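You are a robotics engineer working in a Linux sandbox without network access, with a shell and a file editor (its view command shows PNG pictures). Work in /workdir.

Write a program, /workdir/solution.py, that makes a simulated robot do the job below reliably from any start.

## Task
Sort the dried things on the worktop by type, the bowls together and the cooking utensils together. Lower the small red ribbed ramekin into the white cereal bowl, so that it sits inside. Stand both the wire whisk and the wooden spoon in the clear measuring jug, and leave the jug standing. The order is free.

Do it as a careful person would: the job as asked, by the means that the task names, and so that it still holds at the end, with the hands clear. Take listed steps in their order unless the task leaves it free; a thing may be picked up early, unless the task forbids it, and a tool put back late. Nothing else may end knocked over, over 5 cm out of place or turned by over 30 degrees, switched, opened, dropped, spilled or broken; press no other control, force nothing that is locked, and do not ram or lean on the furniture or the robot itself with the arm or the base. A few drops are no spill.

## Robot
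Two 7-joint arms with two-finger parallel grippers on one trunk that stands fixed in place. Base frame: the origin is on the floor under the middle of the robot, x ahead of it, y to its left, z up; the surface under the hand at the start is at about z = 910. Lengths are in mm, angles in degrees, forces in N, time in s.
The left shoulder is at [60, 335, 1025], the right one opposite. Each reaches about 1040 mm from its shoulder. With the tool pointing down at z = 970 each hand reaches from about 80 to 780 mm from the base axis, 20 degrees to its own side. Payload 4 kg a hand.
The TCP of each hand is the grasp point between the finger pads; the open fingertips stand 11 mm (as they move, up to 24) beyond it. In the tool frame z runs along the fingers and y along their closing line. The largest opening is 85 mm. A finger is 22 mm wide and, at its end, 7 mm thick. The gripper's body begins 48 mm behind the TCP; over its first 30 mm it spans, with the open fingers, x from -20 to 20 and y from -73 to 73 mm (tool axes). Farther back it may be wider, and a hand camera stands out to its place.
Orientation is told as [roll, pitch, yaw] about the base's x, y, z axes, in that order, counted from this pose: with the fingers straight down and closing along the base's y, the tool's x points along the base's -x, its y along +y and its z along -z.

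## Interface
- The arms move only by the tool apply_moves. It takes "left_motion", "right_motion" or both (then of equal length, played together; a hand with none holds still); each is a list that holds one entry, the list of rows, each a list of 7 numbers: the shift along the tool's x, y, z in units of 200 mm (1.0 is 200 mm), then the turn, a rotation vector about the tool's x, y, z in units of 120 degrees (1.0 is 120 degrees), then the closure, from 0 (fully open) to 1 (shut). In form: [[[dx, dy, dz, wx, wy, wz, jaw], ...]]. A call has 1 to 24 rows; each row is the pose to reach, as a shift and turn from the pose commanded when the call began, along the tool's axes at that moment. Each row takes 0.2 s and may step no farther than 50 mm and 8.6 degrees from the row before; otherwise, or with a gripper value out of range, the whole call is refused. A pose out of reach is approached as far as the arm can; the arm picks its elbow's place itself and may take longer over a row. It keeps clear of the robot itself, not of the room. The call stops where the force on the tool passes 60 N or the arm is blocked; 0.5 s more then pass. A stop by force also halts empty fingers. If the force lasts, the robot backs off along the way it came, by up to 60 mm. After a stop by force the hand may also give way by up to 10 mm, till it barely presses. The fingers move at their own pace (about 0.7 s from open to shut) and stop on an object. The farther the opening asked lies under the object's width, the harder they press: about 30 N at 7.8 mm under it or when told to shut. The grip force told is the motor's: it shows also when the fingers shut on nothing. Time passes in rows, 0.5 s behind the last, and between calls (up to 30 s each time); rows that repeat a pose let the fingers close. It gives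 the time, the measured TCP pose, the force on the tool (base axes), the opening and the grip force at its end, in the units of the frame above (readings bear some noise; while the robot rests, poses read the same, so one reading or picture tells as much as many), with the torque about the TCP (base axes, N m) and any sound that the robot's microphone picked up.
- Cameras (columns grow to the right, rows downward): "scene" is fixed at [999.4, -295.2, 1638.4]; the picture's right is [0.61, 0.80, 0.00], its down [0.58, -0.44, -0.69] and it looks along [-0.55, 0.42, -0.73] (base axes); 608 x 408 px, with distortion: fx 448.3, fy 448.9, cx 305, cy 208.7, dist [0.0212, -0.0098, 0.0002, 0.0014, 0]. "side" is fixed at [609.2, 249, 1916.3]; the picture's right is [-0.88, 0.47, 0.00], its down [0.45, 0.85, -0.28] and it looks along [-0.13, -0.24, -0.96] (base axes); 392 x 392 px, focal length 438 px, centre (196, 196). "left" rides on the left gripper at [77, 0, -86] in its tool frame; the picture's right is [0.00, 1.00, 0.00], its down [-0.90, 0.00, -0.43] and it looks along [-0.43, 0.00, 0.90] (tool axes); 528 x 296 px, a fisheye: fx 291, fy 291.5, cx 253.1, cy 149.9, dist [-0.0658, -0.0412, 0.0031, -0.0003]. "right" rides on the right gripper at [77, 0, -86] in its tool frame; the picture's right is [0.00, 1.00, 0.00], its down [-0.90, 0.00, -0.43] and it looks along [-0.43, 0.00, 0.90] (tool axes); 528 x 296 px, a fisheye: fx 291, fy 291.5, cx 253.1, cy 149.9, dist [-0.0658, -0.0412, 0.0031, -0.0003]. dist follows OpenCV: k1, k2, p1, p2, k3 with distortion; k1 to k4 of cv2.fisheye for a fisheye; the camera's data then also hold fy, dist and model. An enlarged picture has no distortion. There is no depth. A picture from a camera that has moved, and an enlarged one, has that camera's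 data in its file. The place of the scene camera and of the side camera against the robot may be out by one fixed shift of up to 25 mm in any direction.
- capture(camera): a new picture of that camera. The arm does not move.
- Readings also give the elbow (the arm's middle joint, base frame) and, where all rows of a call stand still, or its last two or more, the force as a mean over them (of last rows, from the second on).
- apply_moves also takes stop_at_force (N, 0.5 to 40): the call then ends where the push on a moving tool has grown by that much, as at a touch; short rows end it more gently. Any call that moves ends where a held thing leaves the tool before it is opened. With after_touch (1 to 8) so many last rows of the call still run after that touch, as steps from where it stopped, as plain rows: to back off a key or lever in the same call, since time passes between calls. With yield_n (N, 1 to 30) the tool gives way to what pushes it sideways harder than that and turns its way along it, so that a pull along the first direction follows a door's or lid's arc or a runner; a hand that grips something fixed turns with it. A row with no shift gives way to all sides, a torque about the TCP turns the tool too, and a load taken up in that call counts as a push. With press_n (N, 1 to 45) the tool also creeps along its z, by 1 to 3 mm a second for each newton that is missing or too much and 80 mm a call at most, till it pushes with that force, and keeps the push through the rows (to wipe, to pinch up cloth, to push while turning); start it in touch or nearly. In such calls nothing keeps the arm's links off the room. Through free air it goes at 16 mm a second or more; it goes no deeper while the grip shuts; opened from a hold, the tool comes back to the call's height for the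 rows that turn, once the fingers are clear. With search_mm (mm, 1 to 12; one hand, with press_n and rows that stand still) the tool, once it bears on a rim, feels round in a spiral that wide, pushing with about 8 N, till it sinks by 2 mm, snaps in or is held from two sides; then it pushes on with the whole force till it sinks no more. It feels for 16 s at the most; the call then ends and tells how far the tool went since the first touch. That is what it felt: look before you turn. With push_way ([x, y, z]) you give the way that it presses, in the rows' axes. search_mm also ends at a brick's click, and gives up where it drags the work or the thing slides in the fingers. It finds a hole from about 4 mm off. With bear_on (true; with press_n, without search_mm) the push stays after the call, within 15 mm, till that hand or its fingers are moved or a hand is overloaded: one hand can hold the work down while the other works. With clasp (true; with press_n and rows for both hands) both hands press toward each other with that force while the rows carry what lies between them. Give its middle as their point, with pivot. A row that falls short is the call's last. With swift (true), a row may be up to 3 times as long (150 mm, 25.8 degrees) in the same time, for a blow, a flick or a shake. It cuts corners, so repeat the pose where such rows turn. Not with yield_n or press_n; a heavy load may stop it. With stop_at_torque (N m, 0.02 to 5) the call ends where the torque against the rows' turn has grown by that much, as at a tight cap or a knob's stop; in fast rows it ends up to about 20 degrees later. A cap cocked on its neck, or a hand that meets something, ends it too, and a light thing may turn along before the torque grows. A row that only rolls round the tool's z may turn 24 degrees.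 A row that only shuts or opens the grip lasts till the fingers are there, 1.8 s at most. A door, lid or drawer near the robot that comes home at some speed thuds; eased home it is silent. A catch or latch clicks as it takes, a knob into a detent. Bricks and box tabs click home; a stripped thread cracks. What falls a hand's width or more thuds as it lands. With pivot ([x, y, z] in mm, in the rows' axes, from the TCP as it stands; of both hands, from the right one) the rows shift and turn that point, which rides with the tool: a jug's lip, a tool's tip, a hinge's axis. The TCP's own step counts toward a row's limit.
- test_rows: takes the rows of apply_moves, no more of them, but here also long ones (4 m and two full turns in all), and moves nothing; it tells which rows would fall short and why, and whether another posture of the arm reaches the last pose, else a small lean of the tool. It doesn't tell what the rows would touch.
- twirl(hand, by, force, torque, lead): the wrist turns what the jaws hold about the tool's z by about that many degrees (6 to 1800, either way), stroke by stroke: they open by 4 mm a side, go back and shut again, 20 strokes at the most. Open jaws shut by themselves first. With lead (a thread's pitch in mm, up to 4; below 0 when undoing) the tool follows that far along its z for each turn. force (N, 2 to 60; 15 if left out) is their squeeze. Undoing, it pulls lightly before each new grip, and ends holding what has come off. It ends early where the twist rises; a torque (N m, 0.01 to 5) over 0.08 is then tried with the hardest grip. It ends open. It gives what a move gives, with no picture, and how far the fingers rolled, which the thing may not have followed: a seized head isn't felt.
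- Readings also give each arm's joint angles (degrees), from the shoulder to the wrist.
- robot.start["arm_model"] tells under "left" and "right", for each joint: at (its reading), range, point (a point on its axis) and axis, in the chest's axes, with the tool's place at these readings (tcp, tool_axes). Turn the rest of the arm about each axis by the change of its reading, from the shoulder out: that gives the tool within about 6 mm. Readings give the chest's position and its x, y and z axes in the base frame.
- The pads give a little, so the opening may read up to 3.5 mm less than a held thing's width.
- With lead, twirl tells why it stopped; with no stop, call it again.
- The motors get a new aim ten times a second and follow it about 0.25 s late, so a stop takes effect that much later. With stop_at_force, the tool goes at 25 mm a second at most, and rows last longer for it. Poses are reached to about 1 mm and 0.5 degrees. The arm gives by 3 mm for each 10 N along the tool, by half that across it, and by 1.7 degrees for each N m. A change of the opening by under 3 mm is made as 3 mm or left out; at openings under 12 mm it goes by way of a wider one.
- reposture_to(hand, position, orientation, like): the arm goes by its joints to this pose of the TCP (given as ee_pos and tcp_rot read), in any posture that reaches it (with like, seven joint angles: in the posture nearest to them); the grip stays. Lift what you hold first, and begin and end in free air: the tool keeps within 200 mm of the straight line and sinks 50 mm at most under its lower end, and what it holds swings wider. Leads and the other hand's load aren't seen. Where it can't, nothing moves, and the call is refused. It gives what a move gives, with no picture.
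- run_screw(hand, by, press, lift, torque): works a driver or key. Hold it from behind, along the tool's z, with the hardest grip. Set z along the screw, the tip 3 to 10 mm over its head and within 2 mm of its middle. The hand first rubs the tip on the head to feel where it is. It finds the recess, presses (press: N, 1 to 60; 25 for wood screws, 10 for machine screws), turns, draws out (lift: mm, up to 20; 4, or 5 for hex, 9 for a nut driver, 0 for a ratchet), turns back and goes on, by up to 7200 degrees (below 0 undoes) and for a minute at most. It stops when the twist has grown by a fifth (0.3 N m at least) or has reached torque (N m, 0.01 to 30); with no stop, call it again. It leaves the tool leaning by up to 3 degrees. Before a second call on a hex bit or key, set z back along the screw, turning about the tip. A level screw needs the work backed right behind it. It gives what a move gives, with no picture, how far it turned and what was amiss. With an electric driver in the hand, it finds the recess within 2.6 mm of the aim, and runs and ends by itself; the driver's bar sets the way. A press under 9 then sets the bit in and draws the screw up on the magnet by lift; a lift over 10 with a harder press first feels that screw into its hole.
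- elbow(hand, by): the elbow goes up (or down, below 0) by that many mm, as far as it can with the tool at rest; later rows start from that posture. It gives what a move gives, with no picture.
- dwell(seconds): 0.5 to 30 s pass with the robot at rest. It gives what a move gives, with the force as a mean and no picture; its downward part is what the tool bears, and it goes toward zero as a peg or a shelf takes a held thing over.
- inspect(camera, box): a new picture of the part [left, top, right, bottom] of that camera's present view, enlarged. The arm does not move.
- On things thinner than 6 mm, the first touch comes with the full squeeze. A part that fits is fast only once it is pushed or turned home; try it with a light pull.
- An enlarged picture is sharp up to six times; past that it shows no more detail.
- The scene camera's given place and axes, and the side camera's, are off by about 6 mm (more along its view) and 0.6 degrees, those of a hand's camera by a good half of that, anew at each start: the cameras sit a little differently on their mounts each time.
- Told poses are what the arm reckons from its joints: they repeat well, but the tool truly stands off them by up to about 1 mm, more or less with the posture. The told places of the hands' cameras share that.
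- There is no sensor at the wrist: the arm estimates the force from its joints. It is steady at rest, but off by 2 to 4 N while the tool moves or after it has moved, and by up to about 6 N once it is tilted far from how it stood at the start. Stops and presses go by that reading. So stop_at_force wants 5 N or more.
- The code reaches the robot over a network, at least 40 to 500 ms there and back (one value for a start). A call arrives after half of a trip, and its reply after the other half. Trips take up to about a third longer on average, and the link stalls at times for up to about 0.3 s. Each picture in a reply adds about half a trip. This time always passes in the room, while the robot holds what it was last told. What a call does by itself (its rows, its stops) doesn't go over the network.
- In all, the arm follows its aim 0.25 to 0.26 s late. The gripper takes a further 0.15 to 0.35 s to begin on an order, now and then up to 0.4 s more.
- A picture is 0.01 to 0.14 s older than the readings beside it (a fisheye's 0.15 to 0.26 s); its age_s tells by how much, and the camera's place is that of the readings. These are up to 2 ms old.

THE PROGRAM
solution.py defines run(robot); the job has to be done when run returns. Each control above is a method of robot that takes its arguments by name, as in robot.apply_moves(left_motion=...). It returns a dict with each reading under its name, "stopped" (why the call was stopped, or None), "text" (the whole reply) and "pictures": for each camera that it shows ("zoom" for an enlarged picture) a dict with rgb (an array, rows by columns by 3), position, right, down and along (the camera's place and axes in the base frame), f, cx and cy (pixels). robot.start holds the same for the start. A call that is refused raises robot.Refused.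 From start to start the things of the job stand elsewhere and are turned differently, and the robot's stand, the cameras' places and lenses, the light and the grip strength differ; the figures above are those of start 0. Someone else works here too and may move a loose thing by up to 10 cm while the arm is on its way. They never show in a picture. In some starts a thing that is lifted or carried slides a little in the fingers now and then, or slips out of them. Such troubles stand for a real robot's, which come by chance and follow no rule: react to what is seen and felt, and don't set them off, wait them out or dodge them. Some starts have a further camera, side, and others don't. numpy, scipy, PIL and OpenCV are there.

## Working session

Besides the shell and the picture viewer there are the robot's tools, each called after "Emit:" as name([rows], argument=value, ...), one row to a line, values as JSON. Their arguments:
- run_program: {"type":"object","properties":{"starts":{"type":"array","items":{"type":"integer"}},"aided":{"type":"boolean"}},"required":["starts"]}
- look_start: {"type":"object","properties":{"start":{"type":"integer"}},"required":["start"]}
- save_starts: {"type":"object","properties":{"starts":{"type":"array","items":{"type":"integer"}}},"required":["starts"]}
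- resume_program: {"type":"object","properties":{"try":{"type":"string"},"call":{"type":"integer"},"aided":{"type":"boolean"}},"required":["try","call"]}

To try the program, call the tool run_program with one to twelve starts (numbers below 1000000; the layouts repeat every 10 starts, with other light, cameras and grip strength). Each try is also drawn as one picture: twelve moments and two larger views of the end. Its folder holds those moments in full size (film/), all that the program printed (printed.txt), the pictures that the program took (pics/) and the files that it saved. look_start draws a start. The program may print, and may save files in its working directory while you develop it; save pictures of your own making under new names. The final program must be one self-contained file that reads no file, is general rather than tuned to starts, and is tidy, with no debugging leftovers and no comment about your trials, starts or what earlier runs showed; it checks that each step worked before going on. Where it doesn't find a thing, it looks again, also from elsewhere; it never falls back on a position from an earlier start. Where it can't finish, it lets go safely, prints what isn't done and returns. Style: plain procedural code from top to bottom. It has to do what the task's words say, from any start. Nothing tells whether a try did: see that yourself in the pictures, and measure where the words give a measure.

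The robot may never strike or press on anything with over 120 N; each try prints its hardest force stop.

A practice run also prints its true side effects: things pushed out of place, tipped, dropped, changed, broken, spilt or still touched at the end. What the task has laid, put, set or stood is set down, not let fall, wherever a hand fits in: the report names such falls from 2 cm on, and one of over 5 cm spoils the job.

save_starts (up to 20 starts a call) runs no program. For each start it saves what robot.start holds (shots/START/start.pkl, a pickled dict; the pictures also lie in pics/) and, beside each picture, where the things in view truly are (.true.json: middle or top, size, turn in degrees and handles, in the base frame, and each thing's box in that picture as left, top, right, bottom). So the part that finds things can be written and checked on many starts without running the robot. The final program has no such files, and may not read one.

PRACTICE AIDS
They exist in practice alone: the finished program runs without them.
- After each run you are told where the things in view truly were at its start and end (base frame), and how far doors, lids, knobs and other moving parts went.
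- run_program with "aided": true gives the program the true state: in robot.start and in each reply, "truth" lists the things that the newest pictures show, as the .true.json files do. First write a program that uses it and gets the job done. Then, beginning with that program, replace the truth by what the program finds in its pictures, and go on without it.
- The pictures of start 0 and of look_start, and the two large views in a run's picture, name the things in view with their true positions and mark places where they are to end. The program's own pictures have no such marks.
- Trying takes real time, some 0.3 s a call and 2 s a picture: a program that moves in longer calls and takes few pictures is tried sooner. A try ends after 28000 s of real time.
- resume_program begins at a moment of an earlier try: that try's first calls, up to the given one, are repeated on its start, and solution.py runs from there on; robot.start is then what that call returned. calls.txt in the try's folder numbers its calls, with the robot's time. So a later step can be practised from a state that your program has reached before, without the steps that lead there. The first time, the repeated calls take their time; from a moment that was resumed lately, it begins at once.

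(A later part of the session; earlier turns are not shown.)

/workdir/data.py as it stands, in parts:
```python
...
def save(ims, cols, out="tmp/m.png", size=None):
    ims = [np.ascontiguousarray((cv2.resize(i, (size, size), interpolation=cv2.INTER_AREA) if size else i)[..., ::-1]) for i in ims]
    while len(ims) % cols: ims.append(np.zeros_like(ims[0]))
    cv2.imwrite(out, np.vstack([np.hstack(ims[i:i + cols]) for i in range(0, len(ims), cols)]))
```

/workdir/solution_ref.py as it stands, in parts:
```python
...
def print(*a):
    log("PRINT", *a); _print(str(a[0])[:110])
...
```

```bash
cd /workdir && sed -n 461,913p solution.py
```

```text
    return sorted(zip(scores.max(1), zip(*place_of(best))), key=lambda found: -found[0])


def fit_resting(name, views, near=None):
    """Fits a vessel that stands on the worktop or in the bowl, or a utensil that lies on the worktop."""
    def standing(q):
        nested = name == "ramekin" and "bowl" in places and apart(q, places["bowl"][0][:2]) < 60
        return np.column_stack([q, TOP + BOWL_SEAT * nested + 0 * q[:, 0]]), np.tile(UP, (len(q), 1))

    def lying(q):
        height, flat, overhanging = LYING[name]
        axis = unit(level(q[:, 2]) + UP * np.tan(np.radians(np.clip(flat + q[:, 3:], flat, overhanging))))
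        return np.column_stack([q[:, :2] - 150 * axis[:, :2], TOP + height - 230 * axis[:, 2]]), axis

    if name in UTENSILS and near:
        middle = near[0] + 150 * near[1]
        found = fit(name, views, lying, [*middle[:2], heading(near[1]), 0], [112, 112, 32, 0], [8, 8, 4, 4])
    elif name in UTENSILS:
        found = fit(name, views, lying, [560, -10, 0, 0], [384, 420, 180, 0], [12, 12, 6, 4])
    elif near:
        found = fit(name, views, standing, near[0][:2], [114, 114], [6, 6])
    else:
        found = fit(name, views, standing, [630, 10], [400, 400], [8, 8])
    other, least = LOOKALIKE.get(name, (None, 0))
    if other not in places:
        return found
    line = places[other][0] + np.outer(np.linspace(0, LENGTH[other], 30), places[other][1])
    return [(score, (foot, axis)) for score, (foot, axis) in found
            if apart(line, foot + axis * LENGTH[name] / 2).min() > least]


def fit_in_jug(name, views):
    """Fits a utensil that reaches from the jug's floor out through its mouth."""
    def inside(q, radius, height):
        q = q / np.maximum(np.linalg.norm(q, axis=1, keepdims=True) / radius, 1)
        return places["jug"][0] + np.insert(q, 2, height, axis=1)

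    def leaning(q):
        foot = inside(q[:, :2], 46, JUG_FLOOR + 1)
        return foot, unit(inside(q[:, 2:], 62, 145) - foot)

    return fit("upright " + name, views, leaning, [0, 0, 0, 0], [40, 40, 56, 56], [8, 8, 8, 8])


def fit_held(name, views, hand, held):
    """Fits a thing that may have slid and swung between the flat pads of the fingers."""
    def slid(q):
        pinch = UP * 12
        swing = Rotation.from_euler("y", q[:, 2:], degrees=True)
        foot = pinch + swing.apply(held[0] - pinch) + np.insert(q[:, :2], 1, 0, axis=1)
        return point + foot @ axes.T, swing.apply(held[1]) @ axes.T

    point, axes = tool(hand)
    further = 36 if name in UTENSILS else 0
    return fit("upright " + name, views, slid, [-further, 0, 0], [48 + further, 24, 57], [6, 6, 3])


# Looking

def finger_covers(hand):
    """The corners of the hand's two fingers, which hide what lies behind them."""
    point, axes = tool(hand)
    opening = readings[hand + "_opening"]
    half, tip = opening / 2, 25 - 13 * (opening / 85) ** 2
    corners = np.array([[12, half - 1, tip], [-12, half - 1, tip], [12, half + 9, tip], [14, half + 22, -18],
                        [16, 76, -50], [-12, half - 3, -50]])
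    return [point + (corners * [1, side, 1]) @ axes.T for side in (-1, 1)]


def picture(robot, hand, target=None, span=1000.0):
    """A square view from the hand's camera: its middle, or what lies within span of the target.

    The box stays off the fisheye's far corners, where an enlarged picture loses its detail.
    """
    lens = robot.start["pictures"][hand]
    height, width = lens["rgb"].shape[:2]
    point, axes = tool(hand)
    ray = UP if target is None else EYE_AXES.T @ (axes.T @ (target - point) - EYE)
    half = min(lens["f"] * np.arctan2(span, np.linalg.norm(ray)), height / 2)
    middle = [lens["cx"], lens["cy"]] + lens["f"] * np.radians(angle_between(ray, UP)) * unit(ray[:2])
    left, right = max(lens["cx"] - 0.7 * lens["f"], 0), min(lens["cx"] + 0.7 * lens["f"], width)
    middle = np.clip(middle, [left + half, half], [right - half, height - half])
    reply = robot.inspect(camera=hand, box=np.r_[middle - half, middle + half].round().astype(int).tolist())
    return prepare(reply["pictures"]["zoom"], finger_covers("left") + finger_covers("right"))


def shift(name, a, b):
    """How far two places of a thing differ, a degree counting as a millimetre."""
    s = GRIP_AT.get(name, 0.0)
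    return np.hypot(apart(a[0] + s * a[1], b[0] + s * b[1]), angle_between(a[1], b[1]))


def at_home(name):
    if name not in places or HOME.get(name) not in places:
        return False
    foot, axis = places[name]
    return axis[2] > 0.7 and apart(foot, places[HOME[name]][0]) < (40 if name == "ramekin" else 60)


def search(name, views, lead):
    """The place of a thing anywhere on the worktop, if it fits well and leads its rivals by this factor."""
    found = fit_resting(name, views)
    rival = max([score for score, place in found if shift(name, place, found[0][1]) > 30], default=0)
    if found and found[0][0] > max(SURE_AFAR[name], lead * rival):
        return found[0][1]
    return None


def survey(robot):
    """Looks over the worktop with both hands, and from further places as long as a thing is missing."""
    views = []
    for eye_x, eye_y, aim_x, aim_y in SURVEY:
        for hand in in_turn():
            eye, aim = np.array([[eye_x, eye_y, TOP + 485], [aim_x, aim_y, TOP]]) * [1, SIDE[hand], 1]
            swing_to(robot, hand, aimed(eye, aim))
        views += [picture(robot, hand) for hand in SIDE]
        if len(views) < 4:
            continue
        for name in PROFILE:
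            if not at_home(name):
                places.pop(name, None)
                place = search(name, views, 1.1 if len(views) < 2 * len(SURVEY) else 1.0)
                if place:
                    places[name] = place
        if len(places) == len(PROFILE):
            return
    if "jug" in places and not all(name in places for name in UTENSILS):
        check_jug(robot)


def look_again(robot, hand, name):
    """Updates a resting thing from the hand's camera. Tells how far it has moved: infinity, if it is not seen."""
    before = places[name]
    for _ in range(3):
        last = places[name]
        view = picture(robot, hand) if name in HOME else picture(robot, hand, last[0] + UP * 70, 170.0)
        found = [(score * (1.15 if shift(name, place, last) < 25 else 1), place)
                 for score, place in fit_resting(name, [view], last) if score > SURE_NEAR[name]]
        if found:
            places[name] = max(found, key=lambda each: each[0])[1]
            if shift(name, places[name], last) < 10:
                return shift(name, places[name], before)
    return np.inf


def watch_pose(hand, foot, direction, round_by, height):
    """A pose that looks at this height over the foot, from about so many degrees round from the direction."""
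    middle = foot - level(direction) * 40
    for distance, further in itertools.product((400, 330, 260), (0, 10, -10, 20, -20, 30, -30)):
        eye = middle + level(direction + SIDE[hand] * (round_by + further)) * distance + UP * 440
        pose = aimed(eye, middle + UP * height)
        if posture(hand, pose):
            return pose
    raise RuntimeError(f"the {hand} hand has no place to watch from")


def watch(robot, hand, name, held):
    """Has the other hand look at a held thing and its vessel. Gives its place in the hand, and the vessel's shift.

    A small shift is put down to the watching camera, and is taken off what that camera tells of the held thing.
    """
    watcher, vessel = OTHER[hand], HOME[name]
    known = places[vessel]
    moved = look_again(robot, watcher, vessel)
    if moved == np.inf:
        raise RuntimeError(f"lost sight of the {vessel}")
    foot, axis = in_room(hand, held)
    view = picture(robot, watcher, foot + axis * LENGTH[name] / 2, LENGTH[name] / 2 + 110)
    if moved < 15:
        view["eye"] += known[0] - places[vessel][0]
        places[vessel], moved = known, 0.0
    score, place = fit_held(name, [view], hand, held)[0]
    if score < SURE_UPRIGHT[name]:
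        raise RuntimeError(f"the {name} is not seen in the {hand} hand")
    return in_tool(hand, place), moved


def check_jug(robot):
    """Looks at the jug from the robot's side and notes which of the utensils stand in it."""
    jug = places["jug"][0]
    hand = min(SIDE, key=lambda h: apart(jug, SHOULDER[h]))
    sought = [name for name in UTENSILS if name not in places or at_home(name)]
    for name in sought:
        places.pop(name, None)
    park(robot, OTHER[hand])
    views = []
    for round_by in (180, 145, 215):
        swing_to(robot, hand, watch_pose(hand, jug, outward(hand, jug), round_by, 230))
        views.append(picture(robot, hand, jug + UP * 140, 220.0))
        if len(views) < 2:
            continue
        for score, place in fit_resting("jug", views, places["jug"])[:1]:
            if score > SURE_NEAR["jug"]:
                places["jug"] = place
        for name in sought:
            score, place = fit_in_jug(name, views)[0]
            if score > SURE_UPRIGHT[name]:
                places[name] = place
        if all(name in places for name in sought):
            return


# Taking hold

def wall_grip(foot, direction, tilt, side):
    """The pose that pinches the wall of a ramekin at foot, leaning so that it points along the direction."""
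    axes = turn(level(direction + 90), -tilt) @ frame(-UP, level(direction))
    tips = foot + level(direction + 90 * side) * 42 + UP * (28 + 5 * np.sin(np.radians(tilt)))
    return tips - FINGERTIP * axes[:, 2], axes


def handle_grip(name, pitch, roll):
    """The pose that pinches a lying utensil's handle, with the camera towards the handle's end."""
    foot, axis = places[name]
    back = level(heading(axis))
    axes = turn(back, roll) @ turn(np.cross(UP, back), pitch) @ frame(-UP, back)
    middle = foot + GRIP_AT[name] * axis
    lowest = max(middle[2] - 14, TOP + 1.5) + 11 * abs(axes[2, 0]) + 14 * abs(axes[2, 1])
    return middle + axes[:, 2] * ((lowest - middle[2]) / axes[2, 2] - FINGERTIP), axes


def ramekin_plans():
    """Ways to take the ramekin and set it in the bowl, the plainest first: (gap, hand, grip, (tilt, side))."""
    ramekin, bowl = places["ramekin"][0], places["bowl"][0]
    for hand in sorted(SIDE, key=lambda h: apart(bowl, SHOULDER[h])):
        for tilt, side, swivel in itertools.product((10, 20, 30, 40, 50), (SIDE[hand], -SIDE[hand]),
                                                    (0, 45, -45, 90, -90)):
            grip = wall_grip(ramekin, outward(hand, ramekin) + swivel, tilt, side)
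            seat = wall_grip(bowl + UP * BOWL_SEAT, outward(hand, bowl), tilt, side)
            steeper = wall_grip(bowl + UP * (BOWL_SEAT + 85), outward(hand, bowl), tilt - 10, side)
            if all(posture(hand, pose) for pose in (grip, raised(grip, 120), seat, steeper)):
                gap = min(clearance([grip], 40, ["ramekin"]), clearance([seat], 16, ["ramekin", "bowl"]))
                yield gap, hand, grip, (tilt, side)


def utensil_plans(name):
    """Ways to take a lying utensil, the plainest first."""
    hands = sorted(SIDE, key=lambda h: apart(places["jug"][0], SHOULDER[h]))
    for pitch, roll in ((0, 0), (15, 0), (0, 12), (0, -12), (-15, 0), (28, 0), (0, 24), (0, -24), (-28, 0)):
        for hand in hands:
            grip = handle_grip(name, pitch, roll)
            if posture(hand, grip) and posture(hand, raised(grip, 120)):
                yield clearance([grip], 45, [name]), hand, grip, None


def plan(name, hands=tuple(SIDE)):
    """The first way with room to spare, or else the one with most room."""
    best = None
    for way in ramekin_plans() if name == "ramekin" else utensil_plans(name):
        if way[1] in hands:
            if way[0] > 10:
                return way[1:]
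            if best is None or way[0] > best[0]:
                best = way
    if best is None or best[0] < -12:
        raise RuntimeError(f"no way to take the {name}")
    return best[1:]


def high_over(hand, grip):
    return next(raised(grip, by) for by in (200, 160, 120) if by == 120 or posture(hand, raised(grip, by)))


def pick_up(robot, name):
    """Comes down on the thing in stages, looking at each, and shuts the hand on it."""
    hand, grip, how = plan(name)
    park(robot, OTHER[hand])
    swing_to(robot, hand, high_over(hand, grip))
    for attempt in range(5):
        jaws[hand] = 0.0
        move(robot, hand, [raised(grip, 120)])
        moved = look_again(robot, hand, name)
        if moved == np.inf:
            raise RuntimeError(f"lost sight of the {name}")
        hand, grip, how = plan(name, [hand])
        if moved < 25:
            jaws[hand] = 1 - (40 if name == "ramekin" else 45) / 85
            move(robot, hand, [raised(grip, 100), raised(grip, 55)])
            moved = look_again(robot, hand, name)
            hand, grip, how = plan(name, [hand])
            if moved < 20 or (moved == np.inf and attempt > 1):
                break
            rise_to(robot, hand, grip[0][2] + 120)
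    else:
        raise RuntimeError(f"the {name} is not seen in one place")
    move(robot, hand, [raised(grip, 55)])
    if feel(robot, hand, grip, 8.0) > 4:
        raise RuntimeError(f"the fingers met something on their way round the {name}")
    holding[hand] = [grip]
    opening = set_opening(robot, hand, 0.0)
    if not GRIP_WIDTH[name][0] < opening < GRIP_WIDTH[name][1]:
        raise RuntimeError(f"the fingers shut to {opening} mm on the {name}")
    return hand, how, in_tool(hand, places.pop(name))


def let_go(robot, hand):
    """Brings what the hand still holds back to where it was taken, sets it down and lifts the hand clear."""
    way = holding.get(hand)
    if way and set_opening(robot, hand, 0.0) > 2.5 and not arrived(hand, way[0]):
        rise_to(robot, hand, way[-1][0][2])
        move(robot, hand, [way[-1]], 25.0, 5.0)
        while len(way) > 2:
            way.pop()
            swing_to(robot, hand, way[-1])
        feel(robot, hand, way[0], 8.0)
    if way:
        set_opening(robot, hand, 40.0)
        del holding[hand]
    rise_to(robot, hand, TOP + 200)
    set_opening(robot, hand, 85.0)


# The two kinds of job

def holding_pose(held, foot, axis, direction):
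    """The tool pose that brings the held thing to (foot, axis), with the fingers closing across the direction."""
    axes = frame(axis, level(direction + 90)) @ frame(held[1], [0, -1, 0]).T
    return foot - axes @ held[0], axes


def lower(robot, hand, seat, leeway):
    """Lowers a held thing till it bears. Tells whether it did so, and no higher than the leeway over its seat."""
    return 1.5 < feel(robot, hand, raised(seat, -25)) < 25 + leeway


def nest_ramekin(robot):
    """Carries the ramekin over the bowl and lowers it till it bears, while the other hand watches."""
    hand, (tilt, side), held = pick_up(robot, "ramekin")
    watcher, bowl = OTHER[hand], places["bowl"][0]
    seat = wall_grip(bowl + UP * BOWL_SEAT, outward(hand, bowl), tilt, side)
    low_way = [raised(tool(hand), 90), raised(seat, 75)]
    rims = [[*(held[0] + held[1] * 23 + 25 * level(a)), 25] for a in range(0, 360, 60)]
    extra = 0 if clearance(path(hand, low_way, 20.0, 7.0), 8, ["bowl"], rims) > 0 else 85
    holding[hand].append(raised(low_way[0], extra))
    move(robot, hand, [raised(pose, extra) for pose in low_way], 20.0, 5.0)
    swing_to(robot, watcher, watch_pose(watcher, bowl, outward(hand, bowl), 110, 140))
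    for _ in range(4):
        held, moved = watch(robot, hand, "ramekin", held)
        bowl = places["bowl"][0]
        seat = holding_pose(held, bowl + UP * BOWL_SEAT, UP, outward(hand, bowl))
        move(robot, hand, [raised(seat, 75)], 20.0, 5.0)
        if not moved:
            if lower(robot, hand, seat, 20):
                break
            move(robot, hand, [raised(seat, 75)], 20.0)
    else:
        raise RuntimeError("the ramekin would not go down into the bowl")
    set_opening(robot, hand, 17.0)
    del holding[hand]
    rise_to(robot, hand, seat[0][2] + 95)
    set_opening(robot, hand, 85.0)
    places["ramekin"] = bowl + UP * BOWL_SEAT, UP
    if look_again(robot, hand, "ramekin") == np.inf or not at_home("ramekin"):
        del places["ramekin"]
        raise RuntimeError("the ramekin is not seen in the bowl")


def clear_of_jug(name, pose):
    """The pose at a height where the utensil passes over the jug, however far it slides down in the fingers."""
    return raised(pose, TOP + LENGTH["jug"] + LENGTH[name] + 10 - pose[0][2])


def bring_upright(robot, hand, name, held):
    """Lifts a utensil and turns it, well clear of the jug, to hang head down before it."""
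    jug = places["jug"][0]
    direction = outward(hand, jug)
    middle = SHOULDER[hand] + level(direction - 6 * SIDE[hand]) * min(480, apart(jug, SHOULDER[hand]) - 250)
    middle[2] = TOP + 280
    hanging = holding_pose(held, jug + UP * 190 - level(direction) * 190, UP, direction)
    holding[hand].append(high_over(hand, tool(hand)))
    move(robot, hand, holding[hand][-1:], 18.0, 5.0)
    for pose in ((middle, unrolled(hand, middle, -UP)), hanging):
        swing_to(robot, hand, pose)
        holding[hand].append(pose)
    holding[hand].append(clear_of_jug(name, hanging))


def stand_utensil(robot, name):
    """Lowers a utensil to the jug's floor and leans it towards the rim, while the other hand watches."""
    hand, _, held = pick_up(robot, name)
    watcher, jug = OTHER[hand], places["jug"][0]
    bring_upright(robot, hand, name, held)
    swing_to(robot, watcher, watch_pose(watcher, jug, outward(hand, jug), 110, 255))
    ahead, aside, lean_ahead, lean_aside, ball = STANCE[name]
    for attempt, dodge in enumerate((0, 0, 12, -12, 0, 12)):
        last = held
        held, moved = watch(robot, hand, name, held)
        if -held[0] @ held[1] < 150 or angle_between(held[1], [1, 0, 0]) > 50:
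            raise RuntimeError(f"the {name} has slid too far in the fingers")
        jug = places["jug"][0]
        direction = outward(hand, jug)
        forward, sideways = level(direction), level(direction + 90 * SIDE[hand])
        mouth = holding_pose(held, jug + forward * min(ahead, 15) + UP * 130, UP, direction)
        if attempt and not moved and np.linalg.norm(held[0] - last[0]) < 20:
            spot = jug + UP * JUG_FLOOR + forward * ahead + sideways * dodge
            seat = holding_pose(held, spot, UP + forward * lean_ahead / 2, direction)
            move(robot, hand, [raised(mouth, 50), mouth, raised(seat, 90)], 20.0)
            if lower(robot, hand, seat, 18 + 3 * attempt):
                break
            move(robot, hand, [raised(seat, 90), mouth], 20.0)
        way = [raised(mouth, 55)]
        if apart(tool(hand)[0], mouth[0]) > 60:
            way = [clear_of_jug(name, tool(hand)), clear_of_jug(name, mouth), *way]
        move(robot, hand, way, 25.0, 5.0)
    else:
        raise RuntimeError(f"the {name} would not go down into the jug")
    centre = in_room(hand, held)[0] + UP * (ball + 3) + sideways * (aside - dodge)
    lean = unit(UP + forward * lean_ahead + sideways * lean_aside)
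    move(robot, hand, [raised(tool(hand), 3), holding_pose(held, centre - lean * ball, lean, direction)], degrees=3.0)
    set_opening(robot, hand, 48.0)
    del holding[hand]
    point, axes = tool(hand)
    point = point - axes[:, 2] * 60
    move(robot, hand, [(point, axes), (point - forward * 50 + UP * 110, axes)], 20.0)
    set_opening(robot, hand, 85.0)
    check_jug(robot)
    if not at_home(name):
        raise RuntimeError(f"the {name} is not seen in the jug")


def run(robot):
    warnings.filterwarnings("ignore", "Gimbal lock")
    readings.update(robot.start)
    tries = dict.fromkeys(HOME, 0)
    for _ in range(30):
        try:
            for hand in SIDE:
                if jaws[hand] or tool(hand)[0][2] < TOP + 180:
                    let_go(robot, hand)
            to_do = [name for name in HOME if not at_home(name) and tries[name] < 9]
            if not to_do:
                break
            survey(robot)
            for name in to_do:
                tries[name] += 1
                if name not in places or HOME[name] not in places or at_home(name):
                    continue
                if name == "ramekin":
                    nest_ramekin(robot)
                else:
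                    stand_utensil(robot, name)
        except (RuntimeError, robot.Refused) as trouble:
            print(f"Starting afresh: {trouble}")
    for hand in in_turn():
        try:
            if hand in holding:
                let_go(robot, hand)
            park(robot, hand)
        except (RuntimeError, robot.Refused) as trouble:
            print(f"The {hand} hand is not parked: {trouble}")
    for name in HOME:
        if not at_home(name):
            print(f"Not done: the {name} is not seen in the {HOME[name]}.")
```

Emit:
run_program(starts=[2000,2111,2222,2333,2444,2555,2666,2777,2888,2999,3004,3016])

```text
start 2000: the program ran to its end; ended at 260 s after 86 calls; force stops 0; side effects: none; picture: runs/018_start2000/film.png
truly, at the start (base frame, mm): ramekin middle [486.0, 213.0, 933.0], turned -26.0 degrees; cereal bowl middle [747.0, 211.0, 944.0], turned -73.0 degrees; whisk middle [375.0, -59.0, 937.0], turned 172.0 degrees; measuring jug top [737.0, -44.0, 914.0], turned -86.0 degrees; wooden spoon middle [457.0, 94.0, 918.0], turned -4.0 degrees; measuring jug middle [738.0, -59.0, 982.0], turned -86.0 degrees
truly, at the end (base frame, mm): ramekin middle [752.0, 218.0, 949.0], turned -30.0 degrees; cereal bowl middle [748.0, 212.0, 944.0], turned -73.0 degrees; whisk middle [703.0, -22.0, 1039.0], turned -52.0 degrees; measuring jug top [737.0, -44.0, 914.0], turned -86.0 degrees; wooden spoon middle [783.0, -21.0, 1060.0], turned -160.0 degrees
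truly, parts that move: soap pump slides from 0 (shut) to 13 (open) mm: -0 at the start, -0 to -0 on the way, -0 at the end; top left unit drawer slides from 0 (shut) to 555 (open) mm: 0 at the start, 0 to 0 on the way, 0 at the end; spray bottle trigger turns from 0 (shut) to 20 (open) degrees: -0 at the start, -0 to -0 on the way, -0 at the end; food waste caddy lid turns from 0 (shut) to 108 (open) degrees: -0 at the start, -0 to -0 on the way, -0 at the end; tap spout turns from 0 (shut) to 60 (open) degrees: 0 at the start, 0 to 0 on the way, 0 at the end

start 2111: the program ran to its end; ended at 265 s after 87 calls; force stops 0; side effects: none; picture: runs/018_start2111/film.png
truly, at the start (base frame, mm): ramekin middle [338.0, 134.0, 933.0], turned 62.0 degrees; cereal bowl middle [682.0, 82.0, 944.0], turned 149.0 degrees; whisk middle [430.0, -187.0, 937.0], turned 0.0 degrees; measuring jug top [756.0, -149.0, 914.0], turned -44.0 degrees; wooden spoon middle [440.0, -67.0, 918.0], turned 0.0 degrees; measuring jug middle [766.0, -159.0, 982.0], turned -44.0 degrees; checked tea towel middle [599.0, 496.0, 911.0], its own corners [[264.0, 730.0, 911.0], [268.0, 267.0, 912.0], [930.0, 259.0, 911.0], [925.0, 721.0, 911.0]], 100% lying open
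truly, at the end (base frame, mm): ramekin middle [683.0, 85.0, 949.0], turned 68.0 degrees; cereal bowl middle [682.0, 82.0, 944.0], turned 149.0 degrees; whisk middle [722.0, -122.0, 1031.0], turned -44.0 degrees; measuring jug top [760.0, -148.0, 914.0], turned -44.0 degrees; wooden spoon middle [809.0, -136.0, 1060.0], turned -166.0 degrees
truly, parts that move: soap pump slides from 0 (shut) to 13 (open) mm: -0 at the start, -0 to -0 on the way, -0 at the end; top left unit drawer slides from 0 (shut) to 555 (open) mm: 0 at the start, 0 to 0 on the way, 0 at the end; crockery cupboard door turns from 0 (shut) to 108 (open) degrees: 0 at the start, 0 to 0 on the way, 0 at the end; tap spout turns from 0 (shut) to 60 (open) degrees: 0 at the start, 0 to 0 on the way, 0 at the end

start 2222: the program ran to its end; ended at 285 s after 86 calls; force stops 0; side effects: none; picture: runs/018_start2222/film.png
truly, at the start (base frame, mm): ramekin middle [400.0, 201.0, 933.0], turned -91.0 degrees; cereal bowl middle [861.0, 158.0, 944.0], turned 168.0 degrees; whisk middle [537.0, -82.0, 937.0], turned -172.0 degrees; measuring jug top [807.0, -126.0, 914.0], turned 49.0 degrees; wooden spoon middle [399.0, 51.0, 918.0], turned 170.0 degrees
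truly, at the end (base frame, mm): ramekin middle [862.0, 160.0, 949.0], turned -54.0 degrees; cereal bowl middle [862.0, 159.0, 944.0], turned 168.0 degrees; whisk middle [779.0, -100.0, 1038.0], turned -59.0 degrees; measuring jug top [807.0, -126.0, 914.0], turned 49.0 degrees; wooden spoon middle [855.0, -112.0, 1061.0], turned -164.0 degrees
truly, parts that move: soap pump slides from 0 (shut) to 13 (open) mm: -0 at the start, -0 to -0 on the way, -0 at the end; top left unit drawer slides from 0 (shut) to 555 (open) mm: 0 at the start, 0 to 0 on the way, 0 at the end; second left unit drawer slides from 0 (shut) to 555 (open) mm: 0 at the start, 0 to 0 on the way, 0 at the end; crockery cupboard door turns from 0 (shut) to 108 (open) degrees: 0 at the start, 0 to 0 on the way, 0 at the end; tap spout turns from 0 (shut) to 60 (open) degrees: 0 at the start, 0 to 0 on the way, 0 at the end

start 2333: the program ran to its end; ended at 380 s after 130 calls; force stops 0; side effects: none; picture: runs/018_start2333/film.png
truly, at the start (base frame, mm): ramekin middle [579.0, 174.0, 933.0], turned -47.0 degrees; cereal bowl middle [831.0, 196.0, 944.0], turned 161.0 degrees; whisk middle [447.0, -58.0, 937.0], turned -13.0 degrees; measuring jug top [762.0, -107.0, 914.0], turned 50.0 degrees; wooden spoon middle [386.0, 45.0, 918.0], turned -178.0 degrees
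truly, at the end (base frame, mm): ramekin middle [834.0, 198.0, 949.0], turned -54.0 degrees; cereal bowl middle [832.0, 197.0, 944.0], turned 160.0 degrees; whisk middle [728.0, -88.0, 1037.0], turned -45.0 degrees; measuring jug top [765.0, -107.0, 914.0], turned 51.0 degrees; wooden spoon middle [812.0, -93.0, 1059.0], turned -166.0 degrees
truly, parts that move: soap pump slides from 0 (shut) to 13 (open) mm: -0 at the start, -0 to -0 on the way, -0 at the end; top left unit drawer slides from 0 (shut) to 555 (open) mm: 0 at the start, 0 to 0 on the way, 0 at the end; spray bottle trigger turns from 0 (shut) to 20 (open) degrees: -0 at the start, -0 to -0 on the way, -0 at the end; crockery cupboard door turns from 0 (shut) to 108 (open) degrees: 0 at the start, 0 to 0 on the way, 0 at the end; tap spout turns from 0 (shut) to 60 (open) degrees: 0 at the start, 0 to 0 on the way, 0 at the end
Starting afresh: stopped in row 6 (right hand): the held thing left the tool; the commanded pose is now the measured one
Starting afresh: stopped in row 5 (right hand): the held thing left the tool; the commanded pose is now the measured one

start 2444: the program ran to its end; ended at 325 s after 108 calls; force stops 0; side effects: none; picture: runs/018_start2444/film.png
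truly, at the start (base frame, mm): ramekin middle [498.0, 197.0, 933.0], turned -154.0 degrees; cereal bowl middle [686.0, 112.0, 944.0], turned -156.0 degrees; whisk middle [390.0, -135.0, 937.0], turned -2.0 degrees; measuring jug top [804.0, -110.0, 914.0], turned 178.0 degrees; wooden spoon middle [418.0, 61.0, 918.0], turned -9.0 degrees
truly, at the end (base frame, mm): ramekin middle [691.0, 119.0, 949.0], turned -163.0 degrees; cereal bowl middle [689.0, 116.0, 944.0], turned -156.0 degrees; whisk middle [771.0, -86.0, 1034.0], turned -43.0 degrees; measuring jug top [805.0, -110.0, 914.0], turned 178.0 degrees; wooden spoon middle [855.0, -93.0, 1062.0], turned -172.0 degrees
truly, parts that move: soap pump slides from 0 (shut) to 13 (open) mm: -0 at the start, -0 to -0 on the way, -0 at the end; top left unit drawer slides from 0 (shut) to 555 (open) mm: 0 at the start, 0 to 0 on the way, 0 at the end; second left unit drawer slides from 0 (shut) to 555 (open) mm: 0 at the start, 0 to 0 on the way, 0 at the end; crockery cupboard door turns from 0 (shut) to 108 (open) degrees: 0 at the start, 0 to 0 on the way, 0 at the end; tap spout turns from 0 (shut) to 60 (open) degrees: 0 at the start, 0 to 0 on the way, 0 at the end
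Starting afresh: the fingers shut to 0.0 mm on the spoon

start 2555: the program ran to its end; ended at 273 s after 86 calls; force stops 0; side effects: none; picture: runs/018_start2555/film.png
truly, at the start (base frame, mm): ramekin middle [551.0, -20.0, 933.0], turned -34.0 degrees; cereal bowl middle [754.0, 128.0, 944.0], turned -13.0 degrees; whisk middle [430.0, -170.0, 937.0], turned 0.0 degrees; measuring jug top [754.0, -85.0, 914.0], turned -143.0 degrees; wooden spoon middle [377.0, 95.0, 918.0], turned -89.0 degrees
truly, at the end (base frame, mm): ramekin middle [755.0, 130.0, 949.0], turned -24.0 degrees; cereal bowl middle [754.0, 128.0, 944.0], turned -13.0 degrees; whisk middle [725.0, -58.0, 1039.0], turned -61.0 degrees; measuring jug top [754.0, -85.0, 914.0], turned -143.0 degrees; wooden spoon middle [804.0, -59.0, 1059.0], turned -153.0 degrees
truly, parts that move: soap pump slides from 0 (shut) to 13 (open) mm: -0 at the start, -0 to -0 on the way, -0 at the end; spray bottle trigger turns from 0 (shut) to 20 (open) degrees: -0 at the start, -0 to -0 on the way, -0 at the end; top left unit drawer slides from 0 (shut) to 555 (open) mm: 0 at the start, 0 to 0 on the way, 0 at the end; crockery cupboard door turns from 0 (shut) to 108 (open) degrees: 0 at the start, 0 to 0 on the way, 0 at the end; tap spout turns from 0 (shut) to 60 (open) degrees: 0 at the start, 0 to 0 on the way, 0 at the end

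start 2666: the program ran to its end; ended at 271 s after 91 calls; force stops 0; side effects: none; picture: runs/018_start2666/film.png
truly, at the start (base frame, mm): ramekin middle [409.0, -2.0, 933.0], turned 153.0 degrees; cereal bowl middle [638.0, 92.0, 944.0], turned 56.0 degrees; whisk middle [480.0, -219.0, 937.0], turned 0.0 degrees; measuring jug top [886.0, -33.0, 914.0], turned 93.0 degrees; wooden spoon middle [405.0, -149.0, 918.0], turned 1.0 degrees
truly, at the end (base frame, mm): ramekin middle [639.0, 95.0, 949.0], turned 174.0 degrees; cereal bowl middle [639.0, 93.0, 944.0], turned 56.0 degrees; whisk middle [858.0, -9.0, 1036.0], turned -48.0 degrees; measuring jug top [888.0, -33.0, 914.0], turned 94.0 degrees; wooden spoon middle [934.0, -10.0, 1060.0], turned -161.0 degrees
truly, parts that move: crockery cupboard door turns from 0 (shut) to 108 (open) degrees: 0 at the start, 0 to 0 on the way, 0 at the end; top left unit drawer slides from 0 (shut) to 555 (open) mm: 0 at the start, 0 to 0 on the way, 0 at the end; soap pump slides from 0 (shut) to 13 (open) mm: -0 at the start, -0 to -0 on the way, -0 at the end; tap spout turns from 0 (shut) to 60 (open) degrees: 0 at the start, 0 to 0 on the way, 0 at the end

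start 2777: the program ran to its end; ended at 287 s after 86 calls; force stops 0; side effects: none; picture: runs/018_start2777/film.png
truly, at the start (base frame, mm): ramekin middle [559.0, 114.0, 933.0], turned -6.0 degrees; cereal bowl middle [786.0, 83.0, 944.0], turned 89.0 degrees; whisk middle [430.0, -234.0, 937.0], turned 0.0 degrees; measuring jug top [792.0, -178.0, 914.0], turned -141.0 degrees; wooden spoon middle [573.0, -38.0, 918.0], turned -2.0 degrees; measuring jug middle [781.0, -187.0, 982.0], turned -141.0 degrees
truly, at the end (base frame, mm): ramekin middle [787.0, 85.0, 949.0], turned -10.0 degrees; cereal bowl middle [786.0, 83.0, 944.0], turned 88.0 degrees; whisk middle [764.0, -151.0, 1038.0], turned -59.0 degrees; measuring jug top [792.0, -178.0, 914.0], turned -140.0 degrees; wooden spoon middle [843.0, -164.0, 1059.0], turned -165.0 degrees; checked tea towel middle [599.0, 446.0, 911.0], its own corners [[264.0, 680.0, 911.0], [268.0, 217.0, 912.0], [930.0, 209.0, 911.0], [925.0, 671.0, 911.0]], 100% lying open
truly, parts that move: soap pump slides from 0 (shut) to 13 (open) mm: -0 at the start, -0 to -0 on the way, -0 at the end; top left unit drawer slides from 0 (shut) to 555 (open) mm: 0 at the start, 0 to 0 on the way, 0 at the end; second left unit drawer slides from 0 (shut) to 555 (open) mm: 0 at the start, 0 to 0 on the way, 0 at the end; spray bottle trigger turns from 0 (shut) to 20 (open) degrees: -0 at the start, -0 to -0 on the way, -0 at the end; food waste caddy lid turns from 0 (shut) to 108 (open) degrees: -0 at the start, -0 to -0 on the way, -0 at the end; tap spout turns from 0 (shut) to 60 (open) degrees: 0 at the start, 0 to 0 on the way, 0 at the end

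start 2888: the program ran to its end; ended at 265 s after 86 calls; force stops 0; side effects: none; picture: runs/018_start2888/film.png
truly, at the start (base frame, mm): ramekin middle [542.0, 33.0, 933.0], turned 82.0 degrees; cereal bowl middle [786.0, 170.0, 944.0], turned 79.0 degrees; whisk middle [464.0, -163.0, 937.0], turned -18.0 degrees; measuring jug top [756.0, -90.0, 914.0], turned 40.0 degrees; wooden spoon middle [393.0, 104.0, 918.0], turned 105.0 degrees; measuring jug middle [767.0, -81.0, 982.0], turned 40.0 degrees
truly, at the end (base frame, mm): ramekin middle [787.0, 171.0, 949.0], turned 89.0 degrees; cereal bowl middle [786.0, 170.0, 944.0], turned 79.0 degrees; whisk middle [722.0, -66.0, 1034.0], turned -46.0 degrees; measuring jug top [756.0, -90.0, 914.0], turned 41.0 degrees; wooden spoon middle [805.0, -74.0, 1061.0], turned -161.0 degrees; checked tea towel middle [549.0, 496.0, 911.0], its own corners [[214.0, 730.0, 911.0], [218.0, 267.0, 912.0], [880.0, 259.0, 911.0], [875.0, 721.0, 911.0]], 100% lying open
truly, parts that move: soap pump slides from 0 (shut) to 13 (open) mm: -0 at the start, -0 to -0 on the way, -0 at the end; top left unit drawer slides from 0 (shut) to 555 (open) mm: 0 at the start, 0 to 0 on the way, 0 at the end; spray bottle trigger turns from 0 (shut) to 20 (open) degrees: -0 at the start, -0 to -0 on the way, -0 at the end; tap spout turns from 0 (shut) to 60 (open) degrees: 0 at the start, 0 to 0 on the way, 0 at the end

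start 2999: the program ran to its end; ended at 359 s after 116 calls; force stops 0; side effects: none; picture: runs/018_start2999/film.png
truly, at the start (base frame, mm): ramekin middle [321.0, 195.0, 933.0], turned -56.0 degrees; cereal bowl middle [604.0, 135.0, 944.0], turned 26.0 degrees; whisk middle [479.0, -121.0, 937.0], turned 177.0 degrees; measuring jug top [793.0, -66.0, 914.0], turned -19.0 degrees; wooden spoon middle [440.0, -20.0, 918.0], turned 0.0 degrees; checked tea towel middle [599.0, 496.0, 911.0], its own corners [[264.0, 730.0, 911.0], [268.0, 267.0, 912.0], [930.0, 259.0, 911.0], [925.0, 721.0, 911.0]], 100% lying open
truly, at the end (base frame, mm): ramekin middle [605.0, 135.0, 949.0], turned -48.0 degrees; cereal bowl middle [604.0, 135.0, 944.0], turned 26.0 degrees; whisk middle [752.0, -46.0, 1031.0], turned -36.0 degrees; measuring jug top [793.0, -66.0, 914.0], turned -19.0 degrees; wooden spoon middle [839.0, -43.0, 1060.0], turned -151.0 degrees
truly, parts that move: soap pump slides from 0 (shut) to 13 (open) mm: -0 at the start, -0 to -0 on the way, -0 at the end; top left unit drawer slides from 0 (shut) to 555 (open) mm: 0 at the start, 0 to 0 on the way, 0 at the end; crockery cupboard door turns from 0 (shut) to 108 (open) degrees: 0 at the start, 0 to 0 on the way, 0 at the end; tap spout turns from 0 (shut) to 60 (open) degrees: 0 at the start, 0 to 0 on the way, 0 at the end
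Starting afresh: stopped in row 5 (right hand): the held thing left the tool; the commanded pose is now the measured one

start 3004: the program ran to its end; ended at 299 s after 95 calls; force stops 0; side effects: none; picture: runs/018_start3004/film.png
truly, at the start (base frame, mm): ramekin middle [498.0, 197.0, 933.0], turned -154.0 degrees; cereal bowl middle [686.0, 112.0, 944.0], turned -156.0 degrees; whisk middle [390.0, -135.0, 937.0], turned -2.0 degrees; measuring jug top [804.0, -110.0, 914.0], turned 178.0 degrees; wooden spoon middle [418.0, 61.0, 918.0], turned -9.0 degrees
truly, at the end (base frame, mm): ramekin middle [687.0, 112.0, 949.0], turned -158.0 degrees; cereal bowl middle [686.0, 112.0, 944.0], turned -156.0 degrees; whisk middle [767.0, -90.0, 1034.0], turned -40.0 degrees; measuring jug top [804.0, -110.0, 914.0], turned 178.0 degrees; wooden spoon middle [855.0, -94.0, 1059.0], turned -169.0 degrees
truly, parts that move: soap pump slides from 0 (shut) to 13 (open) mm: -0 at the start, -0 to -0 on the way, -0 at the end; top left unit drawer slides from 0 (shut) to 555 (open) mm: 0 at the start, 0 to 0 on the way, 0 at the end; second left unit drawer slides from 0 (shut) to 555 (open) mm: 0 at the start, 0 to 0 on the way, 0 at the end; tap spout turns from 0 (shut) to 60 (open) degrees: 0 at the start, 0 to 0 on the way, 0 at the end

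start 3016: the program ran to its end; ended at 275 s after 86 calls; force stops 0; side effects: none; picture: runs/018_start3016/film.png
truly, at the start (base frame, mm): ramekin middle [409.0, -2.0, 933.0], turned 153.0 degrees; cereal bowl middle [638.0, 92.0, 944.0], turned 56.0 degrees; whisk middle [480.0, -219.0, 937.0], turned 0.0 degrees; measuring jug top [886.0, -33.0, 914.0], turned 93.0 degrees; wooden spoon middle [405.0, -149.0, 918.0], turned 1.0 degrees
truly, at the end (base frame, mm): ramekin middle [640.0, 92.0, 949.0], turned 171.0 degrees; cereal bowl middle [638.0, 92.0, 944.0], turned 56.0 degrees; whisk middle [852.0, -11.0, 1036.0], turned -46.0 degrees; measuring jug top [886.0, -33.0, 914.0], turned 93.0 degrees; wooden spoon middle [933.0, -14.0, 1060.0], turned -160.0 degrees
truly, parts that move: top left unit drawer slides from 0 (shut) to 555 (open) mm: 0 at the start, 0 to 0 on the way, 0 at the end; crockery cupboard door turns from 0 (shut) to 108 (open) degrees: 0 at the start, 0 to 0 on the way, 0 at the end; soap pump slides from 0 (shut) to 13 (open) mm: -0 at the start, -0 to -0 on the way, -0 at the end; tap spout turns from 0 (shut) to 60 (open) degrees: 0 at the start, 0 to 0 on the way, 0 at the end
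```

```bash
cd /workdir && ls runs/018_start2000 runs/018_start2000/film && python3 - <<'E'
from PIL import Image, ImageDraw
import glob
ds=sorted(glob.glob('runs/018_start*'))
im=Image.open(ds[0]+'/film.png'); print(im.size)
E
for s in 2333 2444 2999; do echo == $s; cat runs/018_start$s/printed.txt; done; grep -n "left the tool" -B3 -A2 runs/018_start2333/calls.txt | cut -c1-260; echo; grep -n "left the tool" -B3 -A2 runs/018_start2999/calls.txt | cut -c1-260
```

```text
runs/018_start2000:
calls.txt
film
film.png
pics
printed.txt
solution.py

runs/018_start2000/film:
00_0s.png
01_18s.png
02_59s.png
03_75s.png
04_89s.png
05_108s.png
06_126s.png
07_153s.png
08_174s.png
09_199s.png
10_236s.png
11_260s.png
(1280, 1000)
== 2333
Starting afresh: stopped in row 6 (right hand): the held thing left the tool; the commanded pose is now the measured one
Starting afresh: stopped in row 5 (right hand): the held thing left the tool; the commanded pose is now the measured one
== 2444
Starting afresh: the fingers shut to 0.0 mm on the spoon
== 2999
Starting afresh: stopped in row 5 (right hand): the held thing left the tool; the commanded pose is now the measured one
```

View /workdir/runs/018_start2333/film.png

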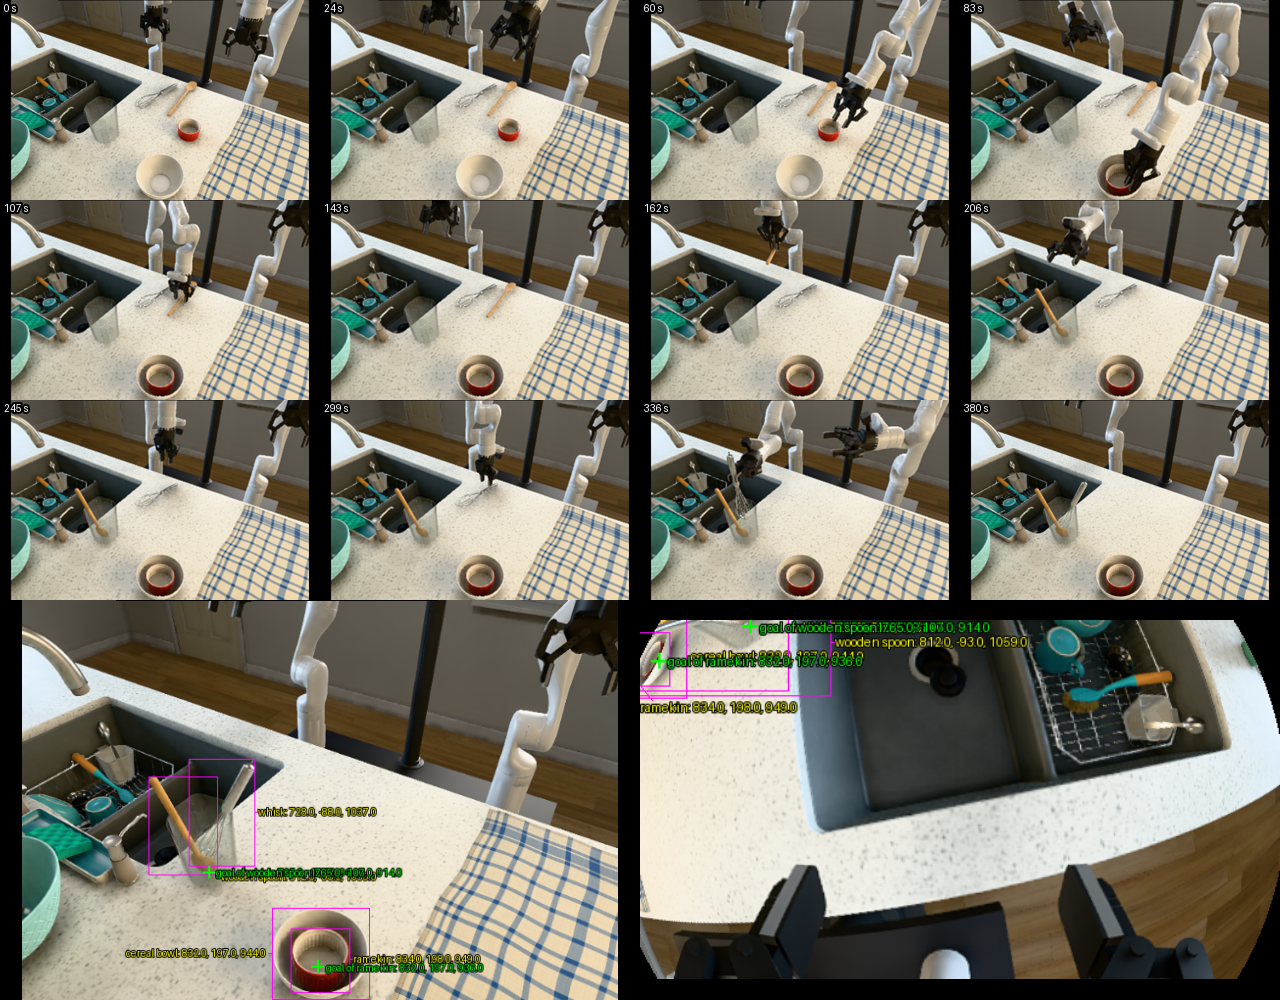

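```bash
cd /workdir && python3 - <<'E'
from PIL import Image, ImageDraw
import glob
ds=sorted(glob.glob('runs/018_start*'))
W,H=480,322
M=Image.new('RGB',(W*4,H*3))
for i,d in enumerate(ds):
    f=sorted(glob.glob(d+'/film/*.png'))[-1]
    im=Image.open(f).convert('RGB').resize((W,H))
    ImageDraw.Draw(im).text((4,4),d.split('start')[1],fill='yellow')
    M.paste(im,(W*(i%4),H*(i//4)))
M.save('tmp/ends18.png')
E
sed -n 22,48p runs/018_start2444/calls.txt | cut -c1-170; ls runs/018_start2444/pics | head -80
```

```text
22 73.9 s apply_moves
23 77.7 s apply_moves
24 78.8 s apply_moves
25 80.4 s apply_moves
26 82.2 s apply_moves
27 82.3 s inspect
28 85.7 s reposture_to
29 91.5 s reposture_to
30 92.6 s apply_moves
31 92.7 s inspect
32 93.6 s inspect
33 95.6 s apply_moves
34 95.7 s inspect
35 97.3 s apply_moves
36 100.1 s apply_moves
37 102.0 s apply_moves
38 102.7 s apply_moves
39 104.1 s apply_moves
40 106.5 s apply_moves
41 108.1 s apply_moves
42 115.7 s reposture_to
43 118.5 s reposture_to
44 118.6 s inspect
45 118.8 s inspect
46 120.8 s reposture_to
47 122.9 s reposture_to
48 123.0 s inspect
000_left.json
000_left.png
000_right.json
000_right.png
000_scene.json
000_scene.png
000_side.json
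000_side.png
005_zoom.json
005_zoom.png
006_zoom.json
006_zoom.png
009_zoom.json
009_zoom.png
010_zoom.json
010_zoom.png
015_zoom.json
015_zoom.png
018_zoom.json
018_zoom.png
026_zoom.json
026_zoom.png
027_zoom.json
027_zoom.png
034_zoom.json
034_zoom.png
040_zoom.json
040_zoom.png
041_zoom.json
041_zoom.png
043_zoom.json
043_zoom.png
056_zoom.json
056_zoom.png
057_zoom.json
057_zoom.png
061_zoom.json
061_zoom.png
062_zoom.json
062_zoom.png
068_zoom.json
068_zoom.png
069_zoom.json
069_zoom.png
071_zoom.json
071_zoom.png
082_zoom.json
082_zoom.png
083_zoom.json
083_zoom.png
085_zoom.json
085_zoom.png
086_zoom.json
086_zoom.png
097_zoom.json
097_zoom.png
099_zoom.json
099_zoom.png
103_zoom.json
103_zoom.png
105_zoom.json
105_zoom.png
115_zoom.json
115_zoom.png
116_zoom.json
116_zoom.png
118_zoom.json
118_zoom.png
119_zoom.json
119_zoom.png
130_zoom.json
130_zoom.png
132_zoom.json
132_zoom.png
```

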